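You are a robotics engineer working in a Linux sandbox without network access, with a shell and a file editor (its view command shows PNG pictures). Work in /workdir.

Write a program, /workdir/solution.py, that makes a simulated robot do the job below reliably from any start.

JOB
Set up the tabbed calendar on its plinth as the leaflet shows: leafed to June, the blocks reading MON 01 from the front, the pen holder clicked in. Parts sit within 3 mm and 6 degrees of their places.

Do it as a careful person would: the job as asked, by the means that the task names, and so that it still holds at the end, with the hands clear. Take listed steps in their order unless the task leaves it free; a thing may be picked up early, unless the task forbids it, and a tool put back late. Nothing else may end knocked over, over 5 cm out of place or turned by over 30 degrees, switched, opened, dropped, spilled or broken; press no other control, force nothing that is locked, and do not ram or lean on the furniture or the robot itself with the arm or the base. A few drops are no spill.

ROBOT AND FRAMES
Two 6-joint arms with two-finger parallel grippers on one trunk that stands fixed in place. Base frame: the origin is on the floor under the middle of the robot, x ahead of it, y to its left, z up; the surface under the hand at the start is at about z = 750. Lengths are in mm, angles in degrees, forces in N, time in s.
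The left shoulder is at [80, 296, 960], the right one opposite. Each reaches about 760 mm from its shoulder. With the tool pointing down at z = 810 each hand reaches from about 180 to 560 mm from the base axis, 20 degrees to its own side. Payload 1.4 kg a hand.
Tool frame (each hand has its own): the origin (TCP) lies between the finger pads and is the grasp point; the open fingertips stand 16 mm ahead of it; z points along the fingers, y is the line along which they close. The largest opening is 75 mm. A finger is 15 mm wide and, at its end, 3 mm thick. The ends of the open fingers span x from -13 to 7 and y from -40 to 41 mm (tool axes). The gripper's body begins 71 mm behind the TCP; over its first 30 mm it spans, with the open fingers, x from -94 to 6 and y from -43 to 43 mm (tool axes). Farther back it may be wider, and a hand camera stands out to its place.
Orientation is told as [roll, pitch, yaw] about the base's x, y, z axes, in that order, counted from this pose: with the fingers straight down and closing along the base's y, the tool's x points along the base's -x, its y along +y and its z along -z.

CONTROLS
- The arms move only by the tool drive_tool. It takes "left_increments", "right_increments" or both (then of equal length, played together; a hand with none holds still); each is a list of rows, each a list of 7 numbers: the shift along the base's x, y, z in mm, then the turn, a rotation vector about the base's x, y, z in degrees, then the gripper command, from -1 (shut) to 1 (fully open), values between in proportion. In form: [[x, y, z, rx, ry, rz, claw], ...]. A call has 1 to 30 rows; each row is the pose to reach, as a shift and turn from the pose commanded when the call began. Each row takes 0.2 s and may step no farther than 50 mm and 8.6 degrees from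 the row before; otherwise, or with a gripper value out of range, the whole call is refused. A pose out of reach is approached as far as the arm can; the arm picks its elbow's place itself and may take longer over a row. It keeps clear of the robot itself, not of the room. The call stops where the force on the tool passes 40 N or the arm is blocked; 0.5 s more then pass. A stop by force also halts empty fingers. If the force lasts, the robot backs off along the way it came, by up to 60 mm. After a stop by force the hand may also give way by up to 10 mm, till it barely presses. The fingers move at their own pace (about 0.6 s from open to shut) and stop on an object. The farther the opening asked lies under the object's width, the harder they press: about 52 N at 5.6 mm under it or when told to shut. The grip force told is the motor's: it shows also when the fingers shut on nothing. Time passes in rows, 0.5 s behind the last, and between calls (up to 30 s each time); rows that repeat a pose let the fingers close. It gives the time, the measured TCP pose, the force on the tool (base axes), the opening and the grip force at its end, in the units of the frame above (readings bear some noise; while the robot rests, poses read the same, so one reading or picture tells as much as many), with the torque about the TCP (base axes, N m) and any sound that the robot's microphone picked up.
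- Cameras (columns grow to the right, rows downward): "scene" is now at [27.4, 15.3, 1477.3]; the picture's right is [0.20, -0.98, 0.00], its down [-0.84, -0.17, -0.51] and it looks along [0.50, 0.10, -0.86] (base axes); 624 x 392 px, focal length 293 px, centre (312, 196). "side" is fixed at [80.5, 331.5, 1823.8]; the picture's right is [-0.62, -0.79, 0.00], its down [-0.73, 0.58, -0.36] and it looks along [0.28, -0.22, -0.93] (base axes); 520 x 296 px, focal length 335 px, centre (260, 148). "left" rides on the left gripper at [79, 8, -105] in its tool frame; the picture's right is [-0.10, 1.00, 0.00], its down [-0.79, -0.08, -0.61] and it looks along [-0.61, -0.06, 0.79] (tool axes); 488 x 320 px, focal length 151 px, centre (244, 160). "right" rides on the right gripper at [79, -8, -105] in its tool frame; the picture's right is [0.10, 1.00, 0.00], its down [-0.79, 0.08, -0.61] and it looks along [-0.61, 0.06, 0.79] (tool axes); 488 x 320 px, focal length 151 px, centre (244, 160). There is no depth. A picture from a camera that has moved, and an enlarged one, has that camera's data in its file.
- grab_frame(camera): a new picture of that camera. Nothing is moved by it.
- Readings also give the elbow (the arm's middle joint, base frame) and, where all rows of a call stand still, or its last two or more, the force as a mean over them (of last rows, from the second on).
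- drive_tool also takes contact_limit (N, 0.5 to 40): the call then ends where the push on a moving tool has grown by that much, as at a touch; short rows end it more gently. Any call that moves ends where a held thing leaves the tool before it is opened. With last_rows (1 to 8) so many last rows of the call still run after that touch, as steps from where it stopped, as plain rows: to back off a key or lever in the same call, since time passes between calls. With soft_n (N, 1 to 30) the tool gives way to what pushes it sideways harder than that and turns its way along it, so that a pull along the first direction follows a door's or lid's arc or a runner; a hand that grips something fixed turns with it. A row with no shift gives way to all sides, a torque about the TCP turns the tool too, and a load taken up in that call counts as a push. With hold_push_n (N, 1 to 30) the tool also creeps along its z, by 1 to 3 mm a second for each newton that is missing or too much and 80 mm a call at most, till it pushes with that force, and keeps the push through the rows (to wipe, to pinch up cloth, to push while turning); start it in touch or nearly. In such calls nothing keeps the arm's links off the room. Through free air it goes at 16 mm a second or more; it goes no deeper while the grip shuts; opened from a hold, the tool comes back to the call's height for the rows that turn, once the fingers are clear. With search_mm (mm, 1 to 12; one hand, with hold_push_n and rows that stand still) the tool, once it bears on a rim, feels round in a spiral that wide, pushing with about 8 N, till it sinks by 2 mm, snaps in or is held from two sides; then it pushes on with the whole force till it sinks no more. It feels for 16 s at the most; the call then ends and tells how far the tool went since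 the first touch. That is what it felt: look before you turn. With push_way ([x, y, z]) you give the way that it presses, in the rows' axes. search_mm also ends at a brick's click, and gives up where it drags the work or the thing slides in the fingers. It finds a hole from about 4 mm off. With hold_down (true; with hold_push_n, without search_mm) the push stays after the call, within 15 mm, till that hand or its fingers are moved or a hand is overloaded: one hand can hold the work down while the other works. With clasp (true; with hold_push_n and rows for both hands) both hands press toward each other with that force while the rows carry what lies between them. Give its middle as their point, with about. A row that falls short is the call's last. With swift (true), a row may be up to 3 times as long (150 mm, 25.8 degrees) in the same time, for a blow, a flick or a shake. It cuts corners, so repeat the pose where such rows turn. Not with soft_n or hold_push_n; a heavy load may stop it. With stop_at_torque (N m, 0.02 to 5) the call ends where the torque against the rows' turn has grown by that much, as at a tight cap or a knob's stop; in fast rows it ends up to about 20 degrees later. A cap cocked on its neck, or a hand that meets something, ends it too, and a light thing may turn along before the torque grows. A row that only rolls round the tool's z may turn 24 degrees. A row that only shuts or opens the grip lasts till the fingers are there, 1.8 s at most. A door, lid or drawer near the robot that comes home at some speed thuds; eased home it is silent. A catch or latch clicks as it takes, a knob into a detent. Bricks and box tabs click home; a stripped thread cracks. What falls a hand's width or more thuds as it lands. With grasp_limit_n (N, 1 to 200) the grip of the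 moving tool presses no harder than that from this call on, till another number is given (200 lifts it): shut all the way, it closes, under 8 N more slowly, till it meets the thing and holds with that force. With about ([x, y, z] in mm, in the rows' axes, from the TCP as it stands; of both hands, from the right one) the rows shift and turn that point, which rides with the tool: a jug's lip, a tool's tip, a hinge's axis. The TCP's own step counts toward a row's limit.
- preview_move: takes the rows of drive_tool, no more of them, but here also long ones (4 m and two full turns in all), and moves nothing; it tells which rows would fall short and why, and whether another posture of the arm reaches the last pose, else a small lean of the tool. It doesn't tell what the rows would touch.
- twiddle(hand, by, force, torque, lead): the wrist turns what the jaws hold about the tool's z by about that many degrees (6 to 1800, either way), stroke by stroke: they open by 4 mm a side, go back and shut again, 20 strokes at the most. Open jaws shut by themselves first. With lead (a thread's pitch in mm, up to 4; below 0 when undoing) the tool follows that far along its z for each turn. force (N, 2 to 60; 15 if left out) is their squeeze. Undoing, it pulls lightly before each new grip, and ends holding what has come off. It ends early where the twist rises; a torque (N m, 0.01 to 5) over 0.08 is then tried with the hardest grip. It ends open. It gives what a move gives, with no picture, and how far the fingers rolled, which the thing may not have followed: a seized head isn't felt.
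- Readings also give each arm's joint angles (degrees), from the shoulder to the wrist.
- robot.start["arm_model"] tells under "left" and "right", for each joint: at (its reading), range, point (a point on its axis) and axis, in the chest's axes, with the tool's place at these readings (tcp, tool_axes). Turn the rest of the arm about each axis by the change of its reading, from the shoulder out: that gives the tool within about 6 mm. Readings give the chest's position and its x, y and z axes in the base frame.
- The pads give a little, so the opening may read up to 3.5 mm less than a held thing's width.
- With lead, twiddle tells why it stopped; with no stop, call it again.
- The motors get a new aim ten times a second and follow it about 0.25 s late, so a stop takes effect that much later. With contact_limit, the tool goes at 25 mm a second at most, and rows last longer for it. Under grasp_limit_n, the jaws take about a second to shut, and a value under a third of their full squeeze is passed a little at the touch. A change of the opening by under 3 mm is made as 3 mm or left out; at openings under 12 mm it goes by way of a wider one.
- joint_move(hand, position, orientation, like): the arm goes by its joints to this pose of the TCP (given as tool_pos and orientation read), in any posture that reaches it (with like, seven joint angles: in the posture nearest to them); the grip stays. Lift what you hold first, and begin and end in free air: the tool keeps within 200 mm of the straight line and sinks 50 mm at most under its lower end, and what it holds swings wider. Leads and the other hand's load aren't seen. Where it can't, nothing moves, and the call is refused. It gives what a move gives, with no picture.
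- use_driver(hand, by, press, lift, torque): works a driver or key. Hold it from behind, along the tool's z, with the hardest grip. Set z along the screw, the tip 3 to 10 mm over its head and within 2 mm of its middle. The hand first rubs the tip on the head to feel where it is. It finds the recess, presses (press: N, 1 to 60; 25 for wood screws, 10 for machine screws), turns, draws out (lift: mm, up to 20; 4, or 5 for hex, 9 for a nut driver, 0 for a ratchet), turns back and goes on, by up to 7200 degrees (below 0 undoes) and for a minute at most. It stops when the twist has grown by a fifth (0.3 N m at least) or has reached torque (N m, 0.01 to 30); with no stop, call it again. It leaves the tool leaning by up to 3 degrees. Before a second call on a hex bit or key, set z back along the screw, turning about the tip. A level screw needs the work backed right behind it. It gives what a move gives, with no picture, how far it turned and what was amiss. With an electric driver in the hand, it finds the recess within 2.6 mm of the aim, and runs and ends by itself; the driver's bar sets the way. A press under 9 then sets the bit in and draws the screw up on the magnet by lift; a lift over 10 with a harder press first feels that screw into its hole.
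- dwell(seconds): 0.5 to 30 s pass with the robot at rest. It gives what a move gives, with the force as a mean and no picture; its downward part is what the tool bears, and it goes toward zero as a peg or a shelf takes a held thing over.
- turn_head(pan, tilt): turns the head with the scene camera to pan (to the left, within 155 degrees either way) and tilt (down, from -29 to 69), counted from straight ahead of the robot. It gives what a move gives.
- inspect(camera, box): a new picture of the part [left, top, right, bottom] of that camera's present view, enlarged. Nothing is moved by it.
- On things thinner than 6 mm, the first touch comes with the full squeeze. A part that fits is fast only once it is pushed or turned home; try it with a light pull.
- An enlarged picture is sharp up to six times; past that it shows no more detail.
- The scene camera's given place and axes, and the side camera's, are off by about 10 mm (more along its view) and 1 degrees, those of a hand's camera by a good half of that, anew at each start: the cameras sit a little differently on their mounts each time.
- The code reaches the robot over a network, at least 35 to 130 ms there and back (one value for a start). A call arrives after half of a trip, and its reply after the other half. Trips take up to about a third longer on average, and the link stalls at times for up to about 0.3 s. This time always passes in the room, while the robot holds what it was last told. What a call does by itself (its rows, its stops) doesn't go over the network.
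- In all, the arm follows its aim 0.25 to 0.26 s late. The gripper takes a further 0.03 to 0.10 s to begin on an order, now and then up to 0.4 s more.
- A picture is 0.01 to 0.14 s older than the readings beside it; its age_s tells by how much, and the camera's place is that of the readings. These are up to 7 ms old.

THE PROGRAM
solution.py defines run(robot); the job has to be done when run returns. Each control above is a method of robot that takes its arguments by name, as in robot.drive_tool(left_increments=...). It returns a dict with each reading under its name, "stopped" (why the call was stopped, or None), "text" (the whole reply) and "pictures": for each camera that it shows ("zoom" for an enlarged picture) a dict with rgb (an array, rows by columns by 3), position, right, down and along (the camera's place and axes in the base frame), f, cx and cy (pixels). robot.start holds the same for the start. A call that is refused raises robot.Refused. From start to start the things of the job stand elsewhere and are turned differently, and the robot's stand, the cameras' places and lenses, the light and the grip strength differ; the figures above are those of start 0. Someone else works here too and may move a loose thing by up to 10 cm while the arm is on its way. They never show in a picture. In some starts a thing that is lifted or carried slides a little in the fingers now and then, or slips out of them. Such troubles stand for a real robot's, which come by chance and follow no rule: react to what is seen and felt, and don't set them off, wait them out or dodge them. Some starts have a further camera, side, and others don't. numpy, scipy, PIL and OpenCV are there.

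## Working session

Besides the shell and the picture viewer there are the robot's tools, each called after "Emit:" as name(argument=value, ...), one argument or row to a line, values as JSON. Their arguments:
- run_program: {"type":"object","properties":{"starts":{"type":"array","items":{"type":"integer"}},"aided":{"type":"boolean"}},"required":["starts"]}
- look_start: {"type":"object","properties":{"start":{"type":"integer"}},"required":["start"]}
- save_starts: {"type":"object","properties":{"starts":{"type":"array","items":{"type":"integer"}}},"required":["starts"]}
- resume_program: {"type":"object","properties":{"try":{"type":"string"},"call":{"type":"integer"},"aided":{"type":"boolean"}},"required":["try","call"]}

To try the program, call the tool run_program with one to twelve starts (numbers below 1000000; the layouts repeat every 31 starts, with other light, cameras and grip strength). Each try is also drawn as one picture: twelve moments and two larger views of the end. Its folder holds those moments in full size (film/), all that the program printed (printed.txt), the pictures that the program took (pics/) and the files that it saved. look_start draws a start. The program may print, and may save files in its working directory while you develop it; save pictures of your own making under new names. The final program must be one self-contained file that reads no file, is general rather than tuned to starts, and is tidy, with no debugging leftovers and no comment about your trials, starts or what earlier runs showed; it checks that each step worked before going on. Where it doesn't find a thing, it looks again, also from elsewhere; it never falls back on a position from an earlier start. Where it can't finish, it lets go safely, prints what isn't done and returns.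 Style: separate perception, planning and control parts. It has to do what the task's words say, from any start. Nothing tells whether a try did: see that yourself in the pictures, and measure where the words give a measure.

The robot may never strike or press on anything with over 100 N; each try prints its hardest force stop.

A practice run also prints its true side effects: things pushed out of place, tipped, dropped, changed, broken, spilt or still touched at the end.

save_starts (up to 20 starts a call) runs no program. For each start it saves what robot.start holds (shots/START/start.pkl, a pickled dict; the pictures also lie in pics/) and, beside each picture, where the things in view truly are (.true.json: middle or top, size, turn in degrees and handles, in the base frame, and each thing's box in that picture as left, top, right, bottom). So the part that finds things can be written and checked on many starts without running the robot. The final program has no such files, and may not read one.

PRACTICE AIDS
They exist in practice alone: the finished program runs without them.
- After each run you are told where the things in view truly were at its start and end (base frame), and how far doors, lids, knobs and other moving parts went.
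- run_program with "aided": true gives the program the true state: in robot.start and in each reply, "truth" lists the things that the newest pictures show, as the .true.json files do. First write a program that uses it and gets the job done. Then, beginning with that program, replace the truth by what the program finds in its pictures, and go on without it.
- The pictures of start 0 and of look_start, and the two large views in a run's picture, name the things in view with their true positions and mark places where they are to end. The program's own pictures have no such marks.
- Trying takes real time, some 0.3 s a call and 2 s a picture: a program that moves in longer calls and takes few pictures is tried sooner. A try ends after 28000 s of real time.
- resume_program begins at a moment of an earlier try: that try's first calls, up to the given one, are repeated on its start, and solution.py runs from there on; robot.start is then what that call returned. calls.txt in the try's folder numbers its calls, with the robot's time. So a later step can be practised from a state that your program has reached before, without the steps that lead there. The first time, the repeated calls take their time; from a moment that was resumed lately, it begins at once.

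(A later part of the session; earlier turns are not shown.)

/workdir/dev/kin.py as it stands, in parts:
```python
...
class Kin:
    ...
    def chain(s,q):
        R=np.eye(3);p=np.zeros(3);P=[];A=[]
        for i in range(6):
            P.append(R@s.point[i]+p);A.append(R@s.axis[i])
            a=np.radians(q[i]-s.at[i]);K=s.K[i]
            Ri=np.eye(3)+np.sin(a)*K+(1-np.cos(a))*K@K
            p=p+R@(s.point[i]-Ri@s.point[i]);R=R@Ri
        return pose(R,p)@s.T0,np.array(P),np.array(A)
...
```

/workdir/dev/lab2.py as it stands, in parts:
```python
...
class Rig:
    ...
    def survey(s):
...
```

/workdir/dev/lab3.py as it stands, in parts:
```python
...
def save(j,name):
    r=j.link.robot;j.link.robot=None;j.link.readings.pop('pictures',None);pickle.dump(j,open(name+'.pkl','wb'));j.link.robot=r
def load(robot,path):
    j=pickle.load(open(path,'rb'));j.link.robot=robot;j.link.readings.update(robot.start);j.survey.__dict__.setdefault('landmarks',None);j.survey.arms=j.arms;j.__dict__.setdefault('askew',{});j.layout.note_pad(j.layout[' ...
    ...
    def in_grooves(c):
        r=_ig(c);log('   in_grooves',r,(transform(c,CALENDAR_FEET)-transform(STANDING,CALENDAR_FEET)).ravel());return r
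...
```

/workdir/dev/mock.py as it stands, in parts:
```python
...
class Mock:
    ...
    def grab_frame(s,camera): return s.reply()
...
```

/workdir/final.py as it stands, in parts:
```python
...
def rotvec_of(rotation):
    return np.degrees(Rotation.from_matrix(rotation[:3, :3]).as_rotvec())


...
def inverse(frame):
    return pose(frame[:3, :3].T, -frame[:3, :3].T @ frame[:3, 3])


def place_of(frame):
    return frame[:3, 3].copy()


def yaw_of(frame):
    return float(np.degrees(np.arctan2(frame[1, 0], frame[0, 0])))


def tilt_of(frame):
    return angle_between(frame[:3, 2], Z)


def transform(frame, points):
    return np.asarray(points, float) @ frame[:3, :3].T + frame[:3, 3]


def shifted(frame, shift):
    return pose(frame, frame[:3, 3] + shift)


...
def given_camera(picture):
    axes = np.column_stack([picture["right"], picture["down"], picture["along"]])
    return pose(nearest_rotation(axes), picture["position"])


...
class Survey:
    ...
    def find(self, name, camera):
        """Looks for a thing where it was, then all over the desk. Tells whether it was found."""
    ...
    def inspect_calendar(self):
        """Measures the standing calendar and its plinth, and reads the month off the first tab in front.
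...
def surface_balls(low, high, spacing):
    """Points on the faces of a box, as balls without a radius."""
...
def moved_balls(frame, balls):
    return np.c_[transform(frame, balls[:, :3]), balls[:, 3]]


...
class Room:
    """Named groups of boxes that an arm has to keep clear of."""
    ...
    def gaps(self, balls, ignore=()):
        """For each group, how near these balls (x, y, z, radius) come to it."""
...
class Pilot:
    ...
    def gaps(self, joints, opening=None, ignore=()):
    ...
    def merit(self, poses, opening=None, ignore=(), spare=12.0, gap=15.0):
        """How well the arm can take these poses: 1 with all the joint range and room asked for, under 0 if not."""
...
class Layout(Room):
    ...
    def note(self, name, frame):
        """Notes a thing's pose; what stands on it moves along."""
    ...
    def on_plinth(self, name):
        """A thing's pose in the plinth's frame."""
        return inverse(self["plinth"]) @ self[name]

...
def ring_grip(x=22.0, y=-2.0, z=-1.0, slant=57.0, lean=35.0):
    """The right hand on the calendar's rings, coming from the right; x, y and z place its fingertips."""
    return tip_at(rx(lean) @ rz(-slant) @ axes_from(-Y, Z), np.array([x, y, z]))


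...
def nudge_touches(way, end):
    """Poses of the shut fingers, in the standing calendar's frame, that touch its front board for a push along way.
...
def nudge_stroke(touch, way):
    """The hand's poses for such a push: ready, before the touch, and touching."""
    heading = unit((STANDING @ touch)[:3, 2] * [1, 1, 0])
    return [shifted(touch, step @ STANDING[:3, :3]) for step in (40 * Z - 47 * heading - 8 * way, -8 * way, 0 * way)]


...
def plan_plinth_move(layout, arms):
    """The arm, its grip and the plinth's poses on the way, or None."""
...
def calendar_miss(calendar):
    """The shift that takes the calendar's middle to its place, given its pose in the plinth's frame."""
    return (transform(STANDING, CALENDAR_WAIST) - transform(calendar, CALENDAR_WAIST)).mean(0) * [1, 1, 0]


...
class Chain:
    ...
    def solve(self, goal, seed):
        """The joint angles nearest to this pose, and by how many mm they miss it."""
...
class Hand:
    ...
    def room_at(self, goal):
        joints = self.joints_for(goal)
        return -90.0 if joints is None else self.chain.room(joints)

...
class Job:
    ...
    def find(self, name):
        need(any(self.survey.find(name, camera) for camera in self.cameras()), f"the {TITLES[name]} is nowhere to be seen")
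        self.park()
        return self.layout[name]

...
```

```bash
cd /workdir/runs/112_start634 && ls pics | grep -v json | sed -n '1,200p' | tr '\n' ' ' | cut -c1-1500; echo; awk '$4=="inspect"||$4=="grab_frame"{n++; printf "%d:c%d@%d ",n,$1,$2}' calls.txt | cut -c1-2500
```

```text
000_left.png 000_right.png 000_scene.png 000_side.png 004_scene.png 005_zoom.png 006_zoom.png 007_zoom.png 008_zoom.png 009_zoom.png 010_zoom.png 011_zoom.png 012_zoom.png 013_zoom.png 014_zoom.png 015_zoom.png 016_zoom.png 017_zoom.png 018_zoom.png 019_zoom.png 021_zoom.png 022_zoom.png 023_zoom.png 024_zoom.png 027_zoom.png 029_zoom.png 032_zoom.png 034_zoom.png 037_zoom.png 039_zoom.png 043_zoom.png 045_zoom.png 048_zoom.png 050_zoom.png 053_zoom.png 057_zoom.png 058_zoom.png 062_zoom.png 104_zoom.png 108_zoom.png 144_zoom.png 145_zoom.png 146_zoom.png 149_zoom.png 185_zoom.png 186_zoom.png 187_zoom.png 191_zoom.png 227_zoom.png 228_zoom.png 229_zoom.png 230_zoom.png 232_zoom.png 235_zoom.png 249_zoom.png 251_zoom.png 266_zoom.png 276_zoom.png 283_zoom.png 286_zoom.png 288_zoom.png 296_zoom.png 297_zoom.png 299_zoom.png 300_zoom.png 303_zoom.png 313_zoom.png 316_zoom.png 326_zoom.png 329_zoom.png 337_zoom.png 340_zoom.png 351_zoom.png 354_zoom.png 363_zoom.png 364_zoom.png 368_zoom.png 379_zoom.png 380_zoom.png 383_zoom.png 395_zoom.png 396_zoom.png 400_zoom.png 416_zoom.png 417_zoom.png 420_zoom.png 435_zoom.png 436_zoom.png 440_zoom.png 458_zoom.png 459_zoom.png 463_zoom.png 479_zoom.png 480_zoom.png 484_zoom.png 501_zoom.png 502_zoom.png 503_zoom.png 504_zoom.png 505_zoom.png 509_zoom.png 516_zoom.png 519_zoom.png 520_zoom.png 522_zoom.png 534_zoom.png 535_zoom.png 537_zoom.png 538_zoom.png 539_zoom.png 540_zoom.png 541_zoom.png 546_zoom.png 554_zoom.png 557_zoom.png 55

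1:c4@4 2:c5@6 3:c6@6 4:c7@6 5:c8@7 6:c9@7 7:c10@7 8:c11@8 9:c12@8 10:c13@8 11:c14@8 12:c15@8 13:c16@8 14:c17@9 15:c18@9 16:c19@13 17:c20@13 18:c21@14 19:c22@14 20:c23@15 21:c25@19 22:c27@22 23:c29@27 24:c31@32 25:c33@36 26:c35@39 27:c38@45 28:c40@49 29:c42@52 30:c44@56 31:c46@58 32:c49@65 33:c50@65 34:c53@70 35:c89@106 36:c92@111 37:c123@143 38:c124@143 39:c125@143 40:c128@149 41:c160@181 42:c161@181 43:c162@181 44:c165@186 45:c198@220 46:c199@220 47:c200@220 48:c201@220 49:c203@222 50:c206@228 51:c218@247 52:c220@251 53:c234@268 54:c243@283 55:c250@289 56:c252@291 57:c254@293 58:c262@306 59:c263@307 60:c264@307 61:c265@308 62:c268@314 63:c277@330 64:c280@335 65:c289@350 66:c292@356 67:c299@370 68:c302@375 69:c312@391 70:c315@397 71:c323@412 72:c324@412 73:c328@419 74:c338@432 75:c339@433 76:c342@437 77:c354@450 78:c355@450 79:c358@454 80:c374@470 81:c375@471 82:c378@475 83:c392@490 84:c393@490 85:c397@499 86:c414@520 87:c415@521 88:c419@531 89:c434@551 90:c435@551 91:c439@559 92:c455@579 93:c456@579 94:c457@580 95:c458@580 96:c459@581 97:c463@589 98:c469@595 99:c472@601 100:c473@601 101:c475@603 102:c487@615 103:c488@616 104:c490@619 105:c491@619 106:c492@620 107:c493@620 108:c494@621 109:c498@628 110:c506@635 111:c509@642 112:c510@642 113:c514@647 114:c530@664 115:c531@664 116:c534@672 117:c535@672 118:c536@672 119:c537@673 120:c538@674 121:c541@678 122:c547@683 123:c549@685 124:c561@699 125:c562@699 126:c565@704 127:c567@706 128:c572@713 129:c573@713 130:c574@714 131:c575@714 132:c578@719 133:c585@725 134:c588@734 135:c589@734 136:c594@739 137:c606@751 138:c607@751 139:c610@759 140:c611@759 141:c612@759 142:c613@759 143:c614@760 144:c615@762 145:c619@769 146:c620@769 147:c629@777 148:c633@782 149:c634@783 150:c638@787 151:c656@809 152:c657@809 153:c658@809 154:c662@816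 155:c690@847 156:c691@847 157:c692@848 158:c693@848 159:c694@848 160:c695@851 161:c698@855 162:c699@856 163:c706@863 164:c710@867 165:c711@868 166:c716@872 167:c728@884 168:c729@885 169:c737@898 170:c738@898 171:c739@898 172:c740@898 173:c741@899 174:c745@910 175:c766@937 176:c767@938 177:c771@949 178:c785@968 179:c786@969 180:c787@970 181:c788@971 182:c789@971 183:c790@971 184:c791@971 185:c792@972 186:c793@972 187:c794@972 188:c795@972 189:c796@972 190:c797@972 191:c798@972 
```

```bash
cd /workdir && P=runs/112_start634/pics; python3 - <<'EOF'
from PIL import Image,ImageDraw
P='/workdir/runs/112_start634/pics/'
def m(ns,out,cols,W=400,H=270):
    im=Image.new('RGB',(W*cols,H*((len(ns)+cols-1)//cols)))
    for k,n in enumerate(ns):
        a=Image.open(P+f'{n:03d}_zoom.png').convert('RGB');a.thumbnail((W,H));ImageDraw.Draw(a).text((3,3),str(n),fill='yellow');im.paste(a,(k%cols*W,k//cols*H))
    im.save(out)
m([288,300,313,326,337,351,363,379,395,416,435,458,479,501,283,286],'/tmp/m.png',4)
EOF
```

```text
(no output)
```

View /tmp/m.png

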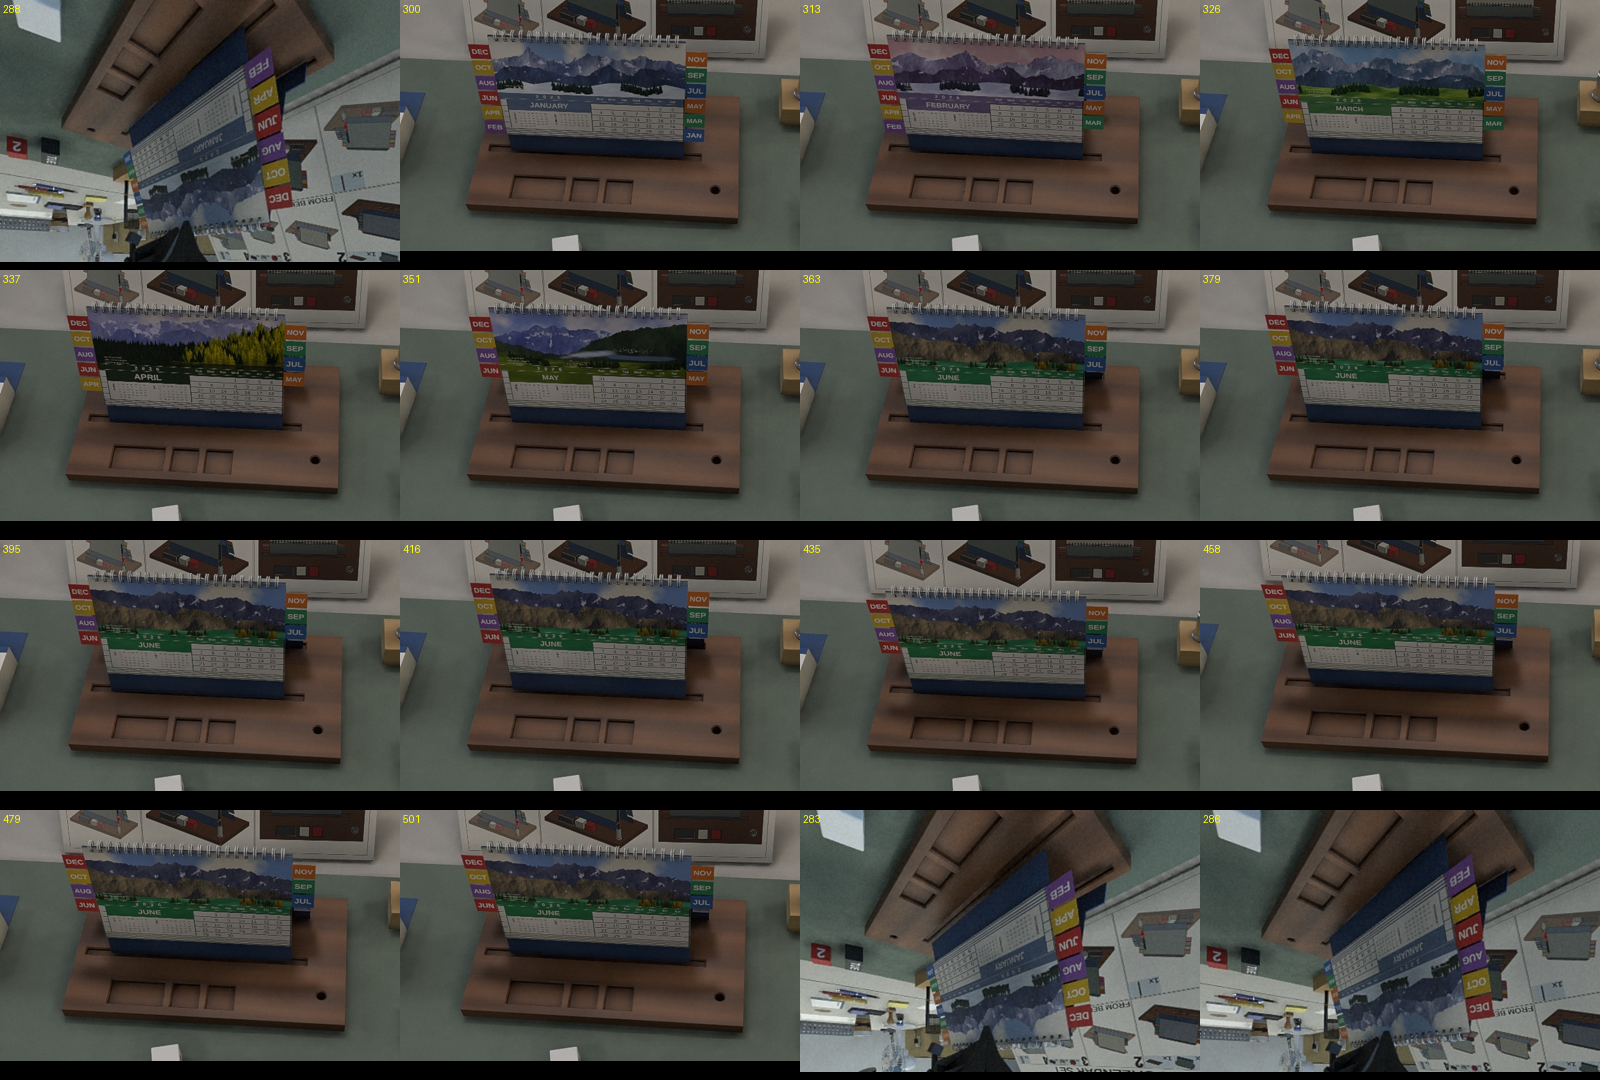

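```bash
cd /workdir && cat > solution.py <<'EOF'
def run(robot):
    r=robot.grab_frame(camera="scene")
    for t in r.get("truth",[]):
        if any(w in str(t) for w in ("calendar plinth","tabbed calendar","back board")) and 'leaf' not in str(t): print(str(t)[:260])
EOF
```

```text
(no output)
```

Emit:
resume_program(
  try="112_start634",
  call=323,
  aided=true,
)

```text
start 634: the program ran to its end; ended at 412 s after 1 calls; force stops 0; side effects: none; picture: runs/114_start634/film.png
truly, at the start (base frame, mm): calendar plinth middle [512.0, 116.0, 764.0], turned -90.0 degrees; date cube middle [352.0, 155.0, 770.0], turned 13.0 degrees; tabbed calendar middle [482.0, 454.0, 794.0], turned -90.0 degrees; weekday block middle [412.0, -156.0, 770.0], turned -82.0 degrees; date cube middle [362.0, -175.0, 770.0], turned 99.0 degrees; desk pen middle [581.0, -177.0, 827.0], turned -90.0 degrees; pen holder middle [582.0, -119.0, 807.0], turned -90.0 degrees; desk pad middle [484.0, 154.0, 752.0], turned -90.0 degrees; pen middle [450.0, -555.0, 755.0], turned 5.0 degrees; pen middle [490.0, -510.0, 755.0], turned -10.0 degrees; back board middle [471.0, 454.0, 792.0], turned to -0.0 degrees (shut 0.0, open 28.0); tabbed january leaf middle [491.0, 452.0, 798.0], turned to -0.0 degrees (shut 0.0, open 329.0); tabbed march leaf middle [491.0, 452.0, 798.0], turned to -0.0 degrees (shut 0.0, open 329.0); tabbed may leaf middle [492.0, 452.0, 797.0], turned to -0.0 degrees (shut 0.0, open 329.0); tabbed july leaf middle [492.0, 452.0, 797.0], turned to -0.0 degrees (shut 0.0, open 329.0); tabbed september leaf middle [492.0, 452.0, 796.0], turned to -0.0 degrees (shut 0.0, open 329.0)
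truly, at the end (base frame, mm): calendar plinth middle [498.0, 123.0, 764.0], turned -90.0 degrees; date cube middle [352.0, 155.0, 770.0], turned 13.0 degrees; tabbed calendar middle [508.0, 138.0, 855.0], turned -90.0 degrees; weekday block middle [412.0, -156.0, 770.0], turned -82.0 degrees; date cube middle [362.0, -175.0, 770.0], turned 99.0 degrees; desk pen middle [581.0, -177.0, 827.0], turned -90.0 degrees; pen holder middle [582.0, -119.0, 807.0], turned -90.0 degrees; pen middle [450.0, -555.0, 755.0], turned 5.0 degrees; memo block middle [511.0, 453.0, 773.0], turned -91.0 degrees; pen middle [490.0, -510.0, 755.0], turned -10.0 degrees; highlighter middle [470.0, -605.0, 759.0], turned -4.0 degrees; pad of post slips middle [420.0, -750.0, 754.0], turned -86.0 degrees
truly, parts that move: back board turns from 0 (shut) to 28 (open) degrees: -0 at the start, -0 to 28 on the way, 28 at the end; tabbed january leaf turns from 0 (shut) to 329 (open) degrees: -0 at the start, -0 to 329.9 on the way, 329.2 at the end; tabbed march leaf turns from 0 (shut) to 329 (open) degrees: -0 at the start, -0 to 329.3 on the way, 329.2 at the end; tabbed may leaf turns from 0 (shut) to 329 (open) degrees: -0 at the start, -0 to 329.2 on the way, 329.2 at the end; tabbed july leaf turns from 0 (shut) to 329 (open) degrees: -0 at the start, -0 to -0 on the way, -0 at the end; tabbed september leaf turns from 0 (shut) to 329 (open) degrees: -0 at the start, -0 to -0 on the way, -0 at the end; tabbed february leaf turns from 0 (shut) to 329 (open) degrees: -0 at the start, -0 to 329.5 on the way, 329.2 at the end; tabbed april leaf turns from 0 (shut) to 329 (open) degrees: -0 at the start, -0 to 329.2 on the way, 329.2 at the end
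{'name': 'calendar plinth', 'centre': [498.0, 123.0, 764.0], 'size': [325.0, 180.0, 18.0], 'yaw': -90.0, 'tilt': 0, 'foot_top_z': [755.0, 773.0]}
{'name': 'tabbed calendar', 'centre': [508.0, 138.0, 855.0], 'size': [218.0, 179.0, 12.0], 'yaw': -90.0, 'tilt': 76, 'foot_top_z': [767.0, 943.0]}
```

Emit:
resume_program(
  try="112_start634",
  call=374,
  aided=true,
)

```text
start 634: the program ran to its end; ended at 471 s after 1 calls; force stops 0; side effects: none; picture: runs/115_start634/film.png
truly, at the start (base frame, mm): calendar plinth middle [512.0, 116.0, 764.0], turned -90.0 degrees; date cube middle [352.0, 155.0, 770.0], turned 13.0 degrees; tabbed calendar middle [482.0, 454.0, 794.0], turned -90.0 degrees; weekday block middle [412.0, -156.0, 770.0], turned -82.0 degrees; date cube middle [362.0, -175.0, 770.0], turned 99.0 degrees; desk pen middle [581.0, -177.0, 827.0], turned -90.0 degrees; pen holder middle [582.0, -119.0, 807.0], turned -90.0 degrees; desk pad middle [484.0, 154.0, 752.0], turned -90.0 degrees; pen middle [450.0, -555.0, 755.0], turned 5.0 degrees; pen middle [490.0, -510.0, 755.0], turned -10.0 degrees; back board middle [471.0, 454.0, 792.0], turned to -0.0 degrees (shut 0.0, open 28.0); tabbed january leaf middle [491.0, 452.0, 798.0], turned to -0.0 degrees (shut 0.0, open 329.0); tabbed march leaf middle [491.0, 452.0, 798.0], turned to -0.0 degrees (shut 0.0, open 329.0); tabbed may leaf middle [492.0, 452.0, 797.0], turned to -0.0 degrees (shut 0.0, open 329.0); tabbed july leaf middle [492.0, 452.0, 797.0], turned to -0.0 degrees (shut 0.0, open 329.0); tabbed september leaf middle [492.0, 452.0, 796.0], turned to -0.0 degrees (shut 0.0, open 329.0)
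truly, at the end (base frame, mm): calendar plinth middle [497.0, 123.0, 764.0], turned -90.0 degrees; date cube middle [352.0, 155.0, 770.0], turned 13.0 degrees; tabbed calendar middle [513.0, 138.0, 855.0], turned -90.0 degrees; weekday block middle [412.0, -156.0, 770.0], turned -82.0 degrees; date cube middle [362.0, -175.0, 770.0], turned 99.0 degrees; desk pen middle [581.0, -177.0, 827.0], turned -90.0 degrees; pen holder middle [582.0, -119.0, 807.0], turned -90.0 degrees; pen middle [450.0, -555.0, 755.0], turned 5.0 degrees; memo block middle [511.0, 453.0, 773.0], turned -91.0 degrees; pen middle [490.0, -510.0, 755.0], turned -10.0 degrees; highlighter middle [470.0, -605.0, 759.0], turned -4.0 degrees; pad of post slips middle [420.0, -750.0, 754.0], turned -86.0 degrees
truly, parts that move: back board turns from 0 (shut) to 28 (open) degrees: -0 at the start, -0 to 28 on the way, 27.8 at the end; tabbed january leaf turns from 0 (shut) to 329 (open) degrees: -0 at the start, -0 to 329.5 on the way, 329.5 at the end; tabbed march leaf turns from 0 (shut) to 329 (open) degrees: -0 at the start, -0 to -0 on the way, -0 at the end; tabbed may leaf turns from 0 (shut) to 329 (open) degrees: -0 at the start, -0 to -0 on the way, -0 at the end; tabbed july leaf turns from 0 (shut) to 329 (open) degrees: -0 at the start, -0 to -0 on the way, -0 at the end; tabbed september leaf turns from 0 (shut) to 329 (open) degrees: -0 at the start, -0 to -0 on the way, -0 at the end; tabbed november leaf turns from 0 (shut) to 329 (open) degrees: -0 at the start, -0 to -0 on the way, -0 at the end; tabbed june leaf turns from 0 (shut) to 329 (open) degrees: -0 at the start, -0 to -0 on the way, -0 at the end
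{'name': 'calendar plinth', 'centre': [497.0, 123.0, 764.0], 'size': [325.0, 180.0, 18.0], 'yaw': -90.0, 'tilt': 0, 'foot_top_z': [755.0, 773.0]}
{'name': 'tabbed calendar', 'centre': [513.0, 138.0, 855.0], 'size': [218.0, 179.0, 12.0], 'yaw': -90.0, 'tilt': 76, 'foot_top_z': [767.0, 943.0]}
```

```bash
cd /workdir && sed -n 1,46p dev/lab3.py | cut -c1-220; ls runs/113_start634 | grep state | tr '\n' ' '; cat runs/112_start634/pics/363_zoom.json | head -c 600
```

```text
import sys; sys.path.insert(0,'/workdir/src'); sys.path.insert(0,'/workdir/dev')
import pickle,os,time,traceback
import job as _job,cell as _cell,eyes as _eyes,vision as _vision,arms as _arms
from job import *
np.set_printoptions(precision=1,suppress=True,linewidth=200)
LOG=open('log.txt','a') if '/runs/' in os.getcwd() else sys.stdout
def log(*a,**k): print(*a,file=LOG,flush=True,**k)
def truth(link,name,k=0):
    t=[t for t in link.readings.get('truth',[]) if t['name']==name]
    return t[k] if len(t)>k else None
def tr(link,*names):
    for t in link.readings.get('truth',[]):
        if any(n in t['name'] for n in names): log('   T',t['name'],t['centre'],t.get('yaw',''),t.get('tilt',''),t.get('now',''))
def draw(view,pairs,scale=1.5):
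    im=cv2.resize(view.rgb.astype(np.uint8)[:,:,::-1],None,fx=scale,fy=scale,interpolation=cv2.INTER_CUBIC)
    for model,T in pairs:
        _,px,_,_=edge_pieces(view,model,T)
        for a,b in px: cv2.line(im,tuple(((a*scale-.5)*16).astype(int)),tuple(((b*scale-.5)*16).astype(int)),(0,255,0),1,cv2.LINE_AA,4)
    return im
_n=[0];DUMP=[0]
def snap(view,*pairs,tag='',**more):
    _n[0]+=1;cv2.imwrite(f'dbg_{_n[0]:03d}_{tag}.jpg',draw(view,pairs))
    pickle.dump(dict(rgb=view.rgb.astype(np.uint8),f=view.focal,cx=view.centre[0],cy=view.centre[1],camera=view.camera,free=view.free,**more),open(f'view_{_n[0]:03d}.pkl','wb'))
def load_view(path):
    d=pickle.load(open(path,'rb'));v=View(d,d['camera']);v.free=d['free'];return v,d
_locate=_vision.locate
def traced(view,model,guess,doubt,*a,**k):
    fit=_locate(view,model,guess,doubt,*a,**k);f=sys._getframe(1);who=f.f_code.co_name
    while who in('sight','locate_block'): f=f.f_back;who=f.f_code.co_name
    if 'name' in f.f_locals: who+='_'+str(f.f_locals['name'])
    if DUMP[0] or fit.support<0.5: snap(view,(model,fit.frame),tag=who,guess=guess,frame=fit.frame,doubt=doubt)
    else: _n[0]+=1
    log(f' [{_n[0]}]',who,round(fit.support,2),fit.count,difference(fit.frame,guess),'wk',round(fit.weakest,2));return fit
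if '/runs/' in os.getcwd():
    for m in list(sys.modules.values()):
        if getattr(m,'locate',None) is _locate: m.locate=traced
    _send=Hand.send
    def send(s,aims,**o):
        r=_send(s,aims,**o)
        if s.halted: log('  HALT',s.name,s.halted,s.link.readings.get(s.halted,''),s.joints)
        return r
    Hand.send=send
def save(j,name):
    r=j.link.robot;j.link.robot=None;j.link.readings.pop('pictures',None);pickle.dump(j,open(name+'.pkl','wb'));j.link.robot=r
def load(robot,path):
    j=pickle.load(open(path,'rb'));j.link.robot=robot;j.link.readings.update(robot.start);j.survey.__dict__.setdefault('landmarks',None);j.survey.arms=j.arms;j.__dict__.setdefault('askew',{});j.layout.note_pad(j.layout['
state_125.pkl state_126.pkl state_185.pkl state_186.pkl state_196.pkl state_2.pkl state_208.pkl state_218.pkl state_228.pkl state_239.pkl state_240.pkl state_242.pkl state_279.pkl state_304.pkl state_306.pkl state_342.pkl state_344.pkl state_367.pkl state_405.pkl state_408.pkl state_446.pkl state_476.pkl state_479.pkl state_49.pkl state_50.pkl state_521.pkl state_522.pkl state_523.pkl state_525.pkl state_527.pkl state_529.pkl state_532.pkl state_535.pkl state_88.pkl {"position": [33.4, 5.6, 1482.0], "right": [0.0698, -0.9976, 0.0], "down": [-0.8262, -0.0578, -0.5604], "along": [0.5591, 0.0391, -0.8282], "f": 1080.0, "cx": 416.1, "cy": 216.4, "age_s": 0.035}
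```

```bash
cd /workdir && cat > /tmp/a.py <<'EOF'
from lab3 import *
import json
j=pickle.load(open('/workdir/runs/113_start634/state_50.pkl','rb'))
P='/workdir/runs/112_start634/pics/'
cur=[0]
def pic(cam,box=None):
    d=json.load(open(P+f'{cur[0]:03d}_zoom.json'));d['rgb']=cv2.imread(P+f'{cur[0]:03d}_zoom.png')[:,:,::-1];return d
j.link.picture=pic
print('pad',place_of(j.layout['pad']),yaw_of(j.layout['pad']))
for n in (58,104,144,185,227):
    cur[0]=n;ok=j.survey.find('plinth',j.survey.head);p=j.layout['plinth']
    print(n,ok,place_of(p),round(yaw_of(p),1),'room',round(j.right.hand.room_at(shifted(p @ SETTING @ ring_grip(y=3, lean=26), 45 * Z)),1))
    plan=plan_plinth_move(j.layout,j.arms)
    if plan: print('   plan',plan[0].name,len(plan[2]),place_of(plan[2][-1]),round(yaw_of(plan[2][-1]),1),'room',round(j.right.hand.room_at(shifted(plan[2][-1] @ SETTING @ ring_grip(y=3, lean=26), 45 * Z)),1),'grip',rotvec_of(plan[1][:3,:3]@TOOL_DOWN.T))
pl=p
j=pickle.load(open('/workdir/runs/113_start634/state_240.pkl','rb'));j.link.picture=pic
j.layout.note('plinth',pl)
for n in (363,364,379,380,395,396,416,417,435,436,458,479,501):
    cur[0]=n;ok=j.survey.inspect_calendar();c=j.layout.on_plinth('calendar')
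    print(n,ok,place_of(j.layout['plinth']),'miss',calendar_miss(c),'yaw',round(yaw_of(c),1),'tilt',round(tilt_of(c),1),in_grooves(c),(transform(c, CALENDAR_FEET) - transform(STANDING, CALENDAR_FEET)).ravel())
EOF
./py /tmp/a.py; ./tr 113_start634 50 88
```

```text
pad [484.8 153.5 755. ] -90.28067225581152
58 True [515.2 117.2 773. ] -90.4 room -90.0
   plan left 8 [509.5  93.4 773. ] -90.3 room 12.9 grip [  0.   0. 180.]
104 True [501.8 119.9 773. ] -90.2 room 8.5
   plan left 8 [509.5  93.4 773. ] -90.3 room 12.9 grip [  0.   0. 180.]
144 False [501.8 119.9 773. ] -90.2 room 8.5
   plan left 8 [509.5  93.4 773. ] -90.3 room 12.9 grip [  0.   0. 180.]
185 False [501.8 119.9 773. ] -90.2 room 8.5
   plan left 8 [509.5  93.4 773. ] -90.3 room 12.9 grip [  0.   0. 180.]
227 True [500.6 124.7 773. ] -90.0 room 6.8
   plan left 8 [509.5  93.4 773. ] -90.3 room 12.9 grip [  0.   0. 180.]
363 True [500.6 124.6 773. ] miss [-2.6  0.9  0. ] yaw 0.1 tilt 75.8 True [ 2.3 -1.5  0.2  2.3 -1.3 -0.2  2.2 -1.4 -0.5]
364 True [500.6 124.6 773. ] miss [-2.6  0.9  0. ] yaw 0.1 tilt 75.8 True [ 2.4 -1.5  0.2  2.3 -1.3 -0.2  2.2 -1.4 -0.5]
379 True [500.6 124.6 773. ] miss [ 1.9 -1.1  0. ] yaw -0.2 tilt 75.1 True [-1.8 -0.2 -0.1 -1.8 -0.8  0.1 -1.4 -0.5 -1.5]
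380 True [500.6 124.6 773. ] miss [ 1.9 -1.1  0. ] yaw -0.3 tilt 75.1 True [-1.8 -0.1 -0.2 -1.8 -0.8  0.2 -1.4 -0.5 -1.5]
395 True [500.7 124.6 773. ] miss [-0.  -1.9  0. ] yaw -0.2 tilt 75.2 True [ 0.1  0.8 -0.2  0.1  0.2  0.2  0.5  0.5 -1.4]
396 True [500.6 124.6 773. ] miss [-0.  -1.9  0. ] yaw -0.2 tilt 75.2 True [ 0.2  0.8 -0.2  0.2  0.2  0.2  0.5  0.5 -1.4]
416 True [500.5 124.6 773. ] miss [-3.4 -4.3  0. ] yaw -0.1 tilt 75.2 True [ 3.5  3.  -0.1  3.5  2.7  0.1  3.6  2.9 -1.4]
417 True [500.5 124.7 773. ] miss [-3.4 -4.3  0. ] yaw -0.2 tilt 75.2 True [ 3.5  3.1 -0.1  3.5  2.7  0.1  3.7  2.9 -1.4]
435 True [500.5 124.6 773. ] miss [-5.4  9.1 -0. ] yaw 1.0 tilt 82.7 False [ 5.1 -0.6  0.4  5.   1.7 -0.4  3.7 -0.1  9.3]
436 True [500.5 124.7 773. ] miss [-5.5  9.  -0. ] yaw 0.8 tilt 82.8 False [ 5.5 -0.1  0.1  5.5  1.8 -0.1  4.4  0.2  9.5]
458 True [501.1 124.7 773. ] miss [-5.5  7.1 -0. ] yaw 0.1 tilt 83.3 False [ 5.5  3.5  0.1  5.5  3.6 -0.1  5.4  2.8 10.3]
479 True [503.4 124.7 773. ] miss [-5.5  7.2 -0. ] yaw 0.2 tilt 83.2 False [ 5.1  3.   0.4  5.1  3.5 -0.4  4.8  2.6 10.2]
501 True [506.  124.8 773. ] miss [-5.5  7.3 -0. ] yaw 0.2 tilt 83.3 False [ 5.1  2.9  0.4  5.1  3.5 -0.4  4.8  2.5 10.2]
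51 62.1 l 1 move_plinth/open_to [245.5, 496.2, 1012.1] [1.7, -2.0, -0.3] w 75.0 0.0 F [1.5, 2.3, 1.3] 
52 65.4 l 13 move_plinth/go [492.0, 132.8, 848.0] [-3.3, 1.3, 89.7] w 75.0 0.2 F [-5.5, 1.4, -0.7] 
54 66.9 l 3 close_in/glide [545.1, 111.7, 798.7] [-3.0, 0.6, 89.5] w 75.0 0.0 F [-8.8, 2.8, 1.7] 
55 67.9 l 1 settle/settle [541.3, 111.7, 797.3] [-2.2, 0.4, 89.3] w 75.0 0.1 F [-8.3, 2.9, 0.4] 
56 68.7 l 1 settle/settle [546.6, 110.0, 799.5] [-3.3, 1.3, 89.3] w 75.0 0.0 F [5.3, -2.0, 0.4] 
57 69.6 l 1 settle/settle [543.5, 109.9, 798.4] [-2.9, 0.1, 89.2] w 75.0 0.1 F [-0.2, 0.7, 0.8] 
 settled True [0. -0.4 0. -0.5 0.1 0.1]
58 70.8 l 1 close_in/glide [545.1, 110.6, 791.0] [-3.0, 0.7, 89.2] w 75.0 0.1 F [-1.8, 0.3, 0.0] 
59 71.6 l 1 settle/settle [542.8, 109.1, 787.7] [-2.4, 1.1, 89.2] w 75.0 0.0 F [-4.9, 1.1, 1.1] 
 settled True [0.8 0.8 0.7 0.5 -0.4 0.1]
60 72.8 l 3 move_plinth/lean [544.0, 108.9, 786.6] [-2.7, 1.1, 89.2] w 75.0 0.2 F [0.6, -0.6, 3.2] 
61 74.1 l 1 move_plinth/open_to [544.8, 108.3, 786.2] [-2.8, 1.4, 89.2] w 71.0 13.9 F [-6.1, 2.1, 2.5] 
62 75.4 l 1 move_plinth/open_to [545.1, 108.1, 786.4] [-2.9, 1.4, 89.2] w 70.6 52.8 F [2.2, -0.8, 5.1] 
63 76.4 l 1 move_plinth/glide [545.0, 108.1, 788.8] [-2.7, 1.2, 89.3] w 70.6 53.2 F [4.0, -1.6, -4.3] 
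64 77.2 l 1 settle/settle [544.5, 109.1, 788.0] [-2.7, 0.8, 89.3] w 70.6 52.9 F [-3.1, 0.9, -1.2] 
65 78.1 l 1 settle/settle [544.2, 109.6, 787.8] [-2.4, 0.5, 89.4] w 70.6 53.0 F [-5.3, 0.7, -4.0] 
66 78.9 l 1 settle/settle [544.1, 108.6, 788.2] [-2.2, 0.6, 89.3] w 70.6 52.6 F [-8.0, 2.9, -3.6] 
 settled True [1.5 1.1 4.2 -0.2 -0.7 0.3]
67 79.8 l 1 move_plinth/glide [544.5, 106.3, 788.5] [-2.9, 0.6, 89.2] w 70.6 52.6 F [6.0, -0.5, -0.7] 
68 80.6 l 1 settle/settle [542.2, 107.5, 788.5] [-2.3, 0.5, 89.6] w 70.6 52.4 F [-2.7, 0.7, -5.3] 
69 81.4 l 1 settle/settle [543.2, 107.5, 789.0] [-2.1, 0.4, 89.6] w 70.6 52.6 F [-0.6, -0.2, -5.3] 
70 82.2 l 1 settle/settle [543.0, 107.7, 788.8] [-2.0, 0.4, 89.6] w 70.6 52.5 F [-4.4, 2.3, -4.6] 
 settled True [1.7 -2.1 3.6 -0.5 -0.9 0.1]
71 83.0 l 1 move_plinth/glide [543.3, 105.9, 789.0] [-2.7, 0.5, 89.6] w 70.6 52.5 F [6.2, -0.6, -2.0] 
72 83.9 l 1 settle/settle [540.9, 103.8, 788.3] [-2.3, -0.2, 90.1] w 70.6 52.6 F [-7.4, 3.1, -5.0] 
73 84.7 l 1 settle/settle [541.6, 103.5, 788.2] [-2.5, -0.2, 89.5] w 70.6 52.8 F [-9.3, 3.2, -5.0] 
74 85.6 l 1 settle/settle [542.5, 103.1, 788.6] [-2.2, -0.2, 90.0] w 70.6 52.1 F [-6.9, 1.9, -6.5] 
 settled True [1.2 -1.8 3.8 -1.1 -0.7 -0.3]
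75 86.8 l 3 move_plinth/glide [540.6, 93.1, 788.2] [-2.5, -0.2, 90.3] w 70.6 52.8 F [-8.3, 3.5, -3.1] 
76 87.6 l 1 settle/settle [539.9, 92.4, 791.4] [-2.4, 0.2, 89.5] w 70.6 53.0 F [-6.2, 2.7, -5.5] 
77 88.4 l 1 settle/settle [541.9, 91.1, 790.4] [-2.5, 0.5, 89.9] w 70.6 52.8 F [-0.3, 0.5, -4.8] 
 settled True [-1.2 -1.8 2.2 -0.5 -0.4 -0.2]
78 89.3 l 1 move_plinth/glide [541.2, 88.3, 789.7] [-2.7, 0.6, 90.0] w 70.6 52.0 F [9.9, 0.1, -1.4] 
79 90.1 l 1 settle/settle [535.4, 78.8, 790.5] [-2.3, 0.4, 88.7] w 70.6 53.0 F [-2.8, 1.8, -6.2] 
80 91.0 l 1 settle/settle [544.0, 87.2, 794.1] [-2.7, 1.3, 89.7] w 70.6 53.0 F [-3.9, 1.9, -6.4] 
81 91.8 l 1 settle/settle [539.4, 88.4, 791.3] [-1.9, -0.2, 89.8] w 70.6 52.7 F [-7.4, 3.8, -4.2] 
 settled True [0.5 -3.4 1. -1.2 -1. -0. ]
82 93.0 l 3 move_plinth/glide [539.4, 86.6, 789.8] [-2.9, 0.7, 89.7] w 70.6 53.1 F [5.2, -0.7, -2.7] 
83 94.4 l 3 move_plinth/lean [539.2, 86.4, 788.7] [-2.8, 1.2, 89.7] w 70.6 52.9 F [4.3, -0.5, 0.6] 
84 95.2 l 1 let_go/relax [539.4, 87.5, 788.1] [-2.8, 1.1, 89.8] w 70.6 52.5 F [2.3, -0.1, -0.7] 
85 96.2 l 1 let_go/open_to [538.9, 87.8, 788.0] [-2.7, 1.1, 89.8] w 75.0 0.1 F [-0.8, 0.7, 0.4] 
86 97.8 l 4 let_go/glide [537.4, 88.8, 857.2] [-2.7, 1.1, 89.8] w 75.0 0.0 F [-6.0, 1.6, -2.4] 
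87 101.7 l 15 park/go [243.0, 498.6, 1013.5] [2.2, -1.8, 0.1] w 75.0 0.2 F [3.1, 2.5, 2.7] 
```

```bash
cd /workdir && for f in runs/09*/log.txt runs/1*/log.txt; do awk -v f=$(basename $(dirname $f)) '/^## calendar_is_centred/{ s=$0; sub(/^## calendar_is_centred /,"",s); sub(/ m[0-9] call.* cale/," T",s); sub(/ (bloc|cube|pen|hold).*/,"",s); gsub(/ +/," ",s); gsub(/\[ /,"[",s); sub(/ -?0\. ?\]/,"]",s); sub(/ -0.8\]/,"]",s); sub(/^(True|False) /,"",s); if(n) {o=o (o==""?p:"") " > " s; n=0}; p=s } /^## (TROUBLE )?nudge/{n=1} END{if(o!="") print f, o}' $f; done | sed 's#/76##g'; ls -d runs/09* runs/1* | wc -l
```

```text
092_start109 [-1.6 -0.1] T[-2.2 1.] -1 > [-1.6 -0.] T[-2.2 1.] -1
092_start110 [-1.9 0.7] T[-1.6 0.4] 0 > [-1.9 0.7] T[-1.6 0.4] 0 > [-0.4 0.8] T[-0.6 0.4] 0
092_start99 [-2. 0.4] T[-2.4 0.7] -1 > [-1.9 0.3] T[-2.4 0.7] -1 > [0.9 1.5] T[0.6 2.7] -1 > [0.9 1.6] T[0.6 2.7] -1 > [0.1 2.5] T[-0.4 2.7] 0 > [0.1 2.5] T[-0.4 2.7] 0 > [0.1 2.5] T[-0.4 2.7] 0 > [0.1 2.5] T[-0.4 2.7] 0 > [0.1 2.5] T[0.6 2.7] 0 > [0.1 2.5] T[0.6 2.7] 0
101_start99 [0.1 2.5] T[-0.4 2.7] 0 > [0.7 0.5] T[0.6 0.7] 0
102_start113 [-2.3 1.4] T[-2.6 0.3] 0 > [-1.6 1.9] T[-2.6 1.3] 0 > [-1. -0.5] T[-1.6 -1.6] 1
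102_start117 [-2.1 0.4] T[-2.4 0.7] -1 > [-2.1 0.4] T[-2.4 0.7] -1 > [-1.3 0.4] T[-2.4 0.7] 0
105_start116 [1.8 1.1] T[2.8 -0.] -1 > [1.2 1.2] T[2.8 -0.] -1 > [0.8 1.2] T[1.8 -0.] 0
108_start124 [-1.6 1.] T[-1.4 1.7] -1 > [-1.5 1.] T[-1.4 1.7] -1 > [-0.3 1.6] T[0.6 2.7] -1
108_start131 [2.6] T[1.6 -0.3 -0.8] 0 > [-0.8 2.1] T[-1.4 2.7] 0 > [-3.9 -0.4] T[-3.4 -0.3] 0 > [-0.5 1.] T[-0.4 1.7] 0
108_start132 [1.7 0.9] T[1.6 0.7] -1 > [1.7 0.9] T[1.6 0.7] -1 > [-0.1 2.5] T[-0.4 2.7] 0 > [0.2 0.2] T[-0.4 -0.3] 0
108_start133 [-2.6 0.5] T[-3.4 0.7] 0 > [-1.3 1.2] T[-1.4 1.7] 0 > [0.4 2.1] T[-0.4 2.7] 0 > [0.8 -0.4] T[0.6 -0.3] 1
108_start134 [-4. 1.5] T[-4.4 1.7] -1 > [-2.5 2.5] T[-2.4 2.7] -1 > [-1.5 -0.7] T[-2.4 -1.3] 0 > [-0.2 0.1] T[-0.4 -0.3] 0
110_start140 [-3.8 0.4] T[-3.2 1.1] -1 > [-1.4 1.4] T[-0.2 2.] -1 > [2.4 -0.7] T[2.8 -1.] 0 > [2. -0.6] T[2.8 -1.] 0 > [0.6 -0.4] T[0.8 -0.] -1
110_start144 [-3.8 1.6] T[-4.6 1.3] -1 > [-1.1 2.6] T[-1.6 2.4] -1 > [-0.3 -0.4] T[-0.6 -0.6] 1
110_start146 [-3.1 0.4] T[-3.4 0.7] -1 > [-1.8 0.5] T[-2.4 0.7] -1 > [0.1 0.6] T[-0.4 0.7] 0
111_start146 [-2.6 1.9] T[-2.4 1.7] -1 > [-1.2 2.] T[-1.4 1.7] -1 > [-0.7 -0.1] T[-0.4 -0.3] 0
87
```

```bash
cd /workdir && ls runs/112_start634/film; python3 - <<'EOF'
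from PIL import Image,ImageDraw
P='/workdir/runs/112_start634/pics/'
def m(ns,out,cols,W=400,H=270):
    im=Image.new('RGB',(W*cols,H*((len(ns)+cols-1)//cols)))
    for k,n in enumerate(ns):
        a=Image.open(P+f'{n:03d}_zoom.png').convert('RGB');a.thumbnail((W,H));ImageDraw.Draw(a).text((3,3),str(n),fill='yellow');im.paste(a,(k%cols*W,k//cols*H))
    im.save(out)
m([62,104,108,144,368,383,400,420],'/tmp/m.png',4)
EOF
```

```text
00_0s.png
01_44s.png
02_80s.png
03_114s.png
04_159s.png
05_220s.png
06_344s.png
07_480s.png
08_627s.png
09_734s.png
10_858s.png
11_973s.png
```

View /tmp/m.png

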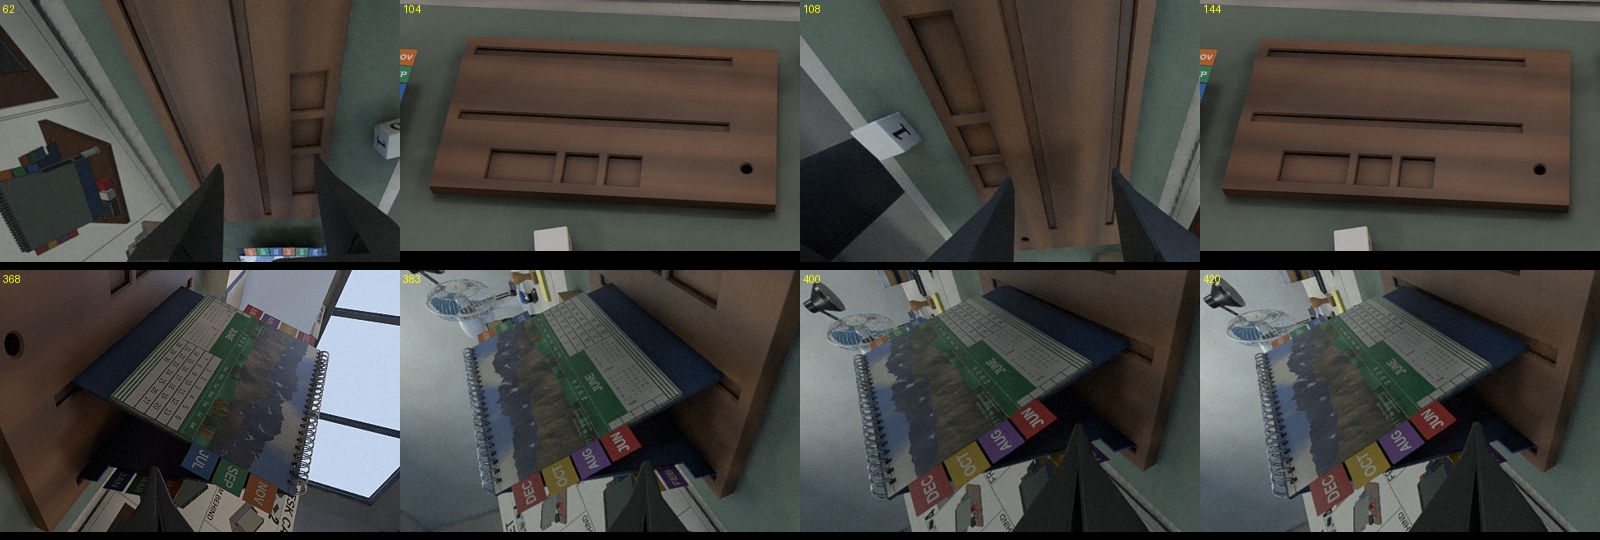

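```bash
cd /workdir && cat > /tmp/a.py <<'EOF'
from lab3 import *
import json,glob
P='/workdir/runs/112_start634/pics/'
j=pickle.load(open('/workdir/runs/113_start634/state_240.pkl','rb'))
for n in (368,383,400,420,440):
    d=json.load(open(P+f'{n}_zoom.json'));arm=j.right if n in(368,440) else j.left
    t=given_camera(d)@inverse(arm.camera.mount);print(n,place_of(t),'z',t[:3,2],'pitch',round(np.degrees(np.arcsin(-t[2,2]))),'yaw',round(np.degrees(np.arctan2(t[1,2],t[0,2]))),'x',t[:3,0],arm.hand.chain.solve(t,arm.hand.chain.rest)[0])
R=Room()
R.put('front',np.eye(4),([-109,FOOT,-4],[109,0,0]));R.put('ftabs',np.eye(4),([-133,-96,0],[133,-10,3]))
R.put('back',BACK_BOARD,([-109,FOOT+8,-3],[109,0,0]));R.put('ear',BACK_BOARD,([-128.5,FOOT+8,-3],[128.5,EAR_TOP+8,0]));R.put('btabs',BACK_BOARD,([-133,-131,-6],[133,-88,-3]),([0,-131,-6],[133,-67,-3]))
for end,arm in ((-1,j.left),(1,j.right)):
  for touch in nudge_touches(-Y,end):
    z=(STANDING@touch)[:3,2];st=nudge_stroke(touch,-Y);cal=j.layout['calendar']
    m=arm.merit([cal@a for a in st],opening=0,ignore=('calendar',),spare=10,gap=5)
    fb=np.concatenate([surface_balls([low,-th,zz],[5,th,zz],3) for zz,low,th in FINGER_SECTIONS])
    print(end,round(np.degrees(np.arcsin(-z[2]))),round(np.degrees(np.arctan2(z[1],abs(z[0])))),round(m,2),*[{k:round(float(v)) for k,v in R.gaps(moved_balls(a,fb)).items()} for a in st[1:2]])
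EOF
./py /tmp/a.py
```

```text
368 [495.2 -40.9 870.1] z [ 0.2  0.9 -0.4] pitch 26 yaw 77 x [-0.9  0.3  0.2] [12.8 45.  97.1 -4.1 35.9 58.4]
383 [472.5 328.7 860.4] z [ 0.2 -0.9 -0.4] pitch 25 yaw -74 x [-1.  -0.3 -0. ] [-24.1  57.1  69.7  69.7  26.5 -21.3]
400 [497.7 305.3 846.9] z [ 0.1 -0.8 -0.6] pitch 35 yaw -81 x [-1.  -0.1 -0. ] [-17.6  62.2  56.9  72.6  36.  -17.1]
420 [497.9 300.3 846.5] z [ 0.1 -0.8 -0.6] pitch 35 yaw -81 x [-1.  -0.1 -0. ] [-17.1  61.6  58.2  71.2  35.7 -15.6]
440 [427.3 121.4 820.9] z [ 0.9 -0.  -0.5] pitch 31 yaw -1 x [-0. -1. -0.] [ 64.2  61.9  69.3  13.4 141.3 -39.2]
-1 25 0 -9.0 {'front': 6, 'ftabs': 10, 'back': 19, 'ear': 20, 'btabs': 5}
-1 25 8 1.0 {'front': 4, 'ftabs': 9, 'back': 24, 'ear': 26, 'btabs': 12}
-1 25 -8 -9.0 {'front': 7, 'ftabs': 12, 'back': 14, 'ear': 13, 'btabs': 0}
-1 35 0 -9.0 {'front': 5, 'ftabs': 2, 'back': 16, 'ear': 23, 'btabs': -1}
-1 35 8 1.0 {'front': 3, 'ftabs': 2, 'back': 21, 'ear': 28, 'btabs': 5}
-1 35 -8 -9.0 {'front': 7, 'ftabs': 6, 'back': 11, 'ear': 19, 'btabs': -1}
-1 45 0 0.37 {'front': 4, 'ftabs': -1, 'back': 11, 'ear': 27, 'btabs': -1}
-1 45 8 1.0 {'front': 3, 'ftabs': -1, 'back': 17, 'ear': 30, 'btabs': 1}
-1 45 -8 -9.0 {'front': 5, 'ftabs': 2, 'back': 5, 'ear': 24, 'btabs': -1}
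-1 55 0 0.87 {'front': 2, 'ftabs': -1, 'back': 5, 'ear': 30, 'btabs': -1}
-1 55 8 1.0 {'front': 0, 'ftabs': -1, 'back': 10, 'ear': 33, 'btabs': 1}
-1 55 -8 -9.0 {'front': 3, 'ftabs': -1, 'back': 1, 'ear': 28, 'btabs': -1}
1 25 0 -3.6 {'front': 6, 'ftabs': 10, 'back': 19, 'ear': 20, 'btabs': 5}
1 25 -8 -9.0 {'front': 7, 'ftabs': 12, 'back': 14, 'ear': 13, 'btabs': 0}
1 25 8 -1.52 {'front': 4, 'ftabs': 9, 'back': 24, 'ear': 26, 'btabs': 12}
1 35 0 -0.92 {'front': 5, 'ftabs': 2, 'back': 16, 'ear': 23, 'btabs': -1}
1 35 -8 -9.0 {'front': 7, 'ftabs': 6, 'back': 11, 'ear': 19, 'btabs': -1}
1 35 8 -1.68 {'front': 3, 'ftabs': 2, 'back': 21, 'ear': 28, 'btabs': 5}
1 45 0 0.32 {'front': 4, 'ftabs': -1, 'back': 11, 'ear': 27, 'btabs': -1}
1 45 -8 -9.0 {'front': 5, 'ftabs': 2, 'back': 5, 'ear': 24, 'btabs': -1}
1 45 8 0.99 {'front': 3, 'ftabs': -1, 'back': 17, 'ear': 30, 'btabs': -1}
1 55 0 -9.0 {'front': 2, 'ftabs': -1, 'back': 5, 'ear': 30, 'btabs': -1}
1 55 -8 -9.0 {'front': 3, 'ftabs': -1, 'back': 1, 'ear': 28, 'btabs': -1}
1 55 8 1.0 {'front': 0, 'ftabs': -1, 'back': 10, 'ear': 33, 'btabs': -1}
```

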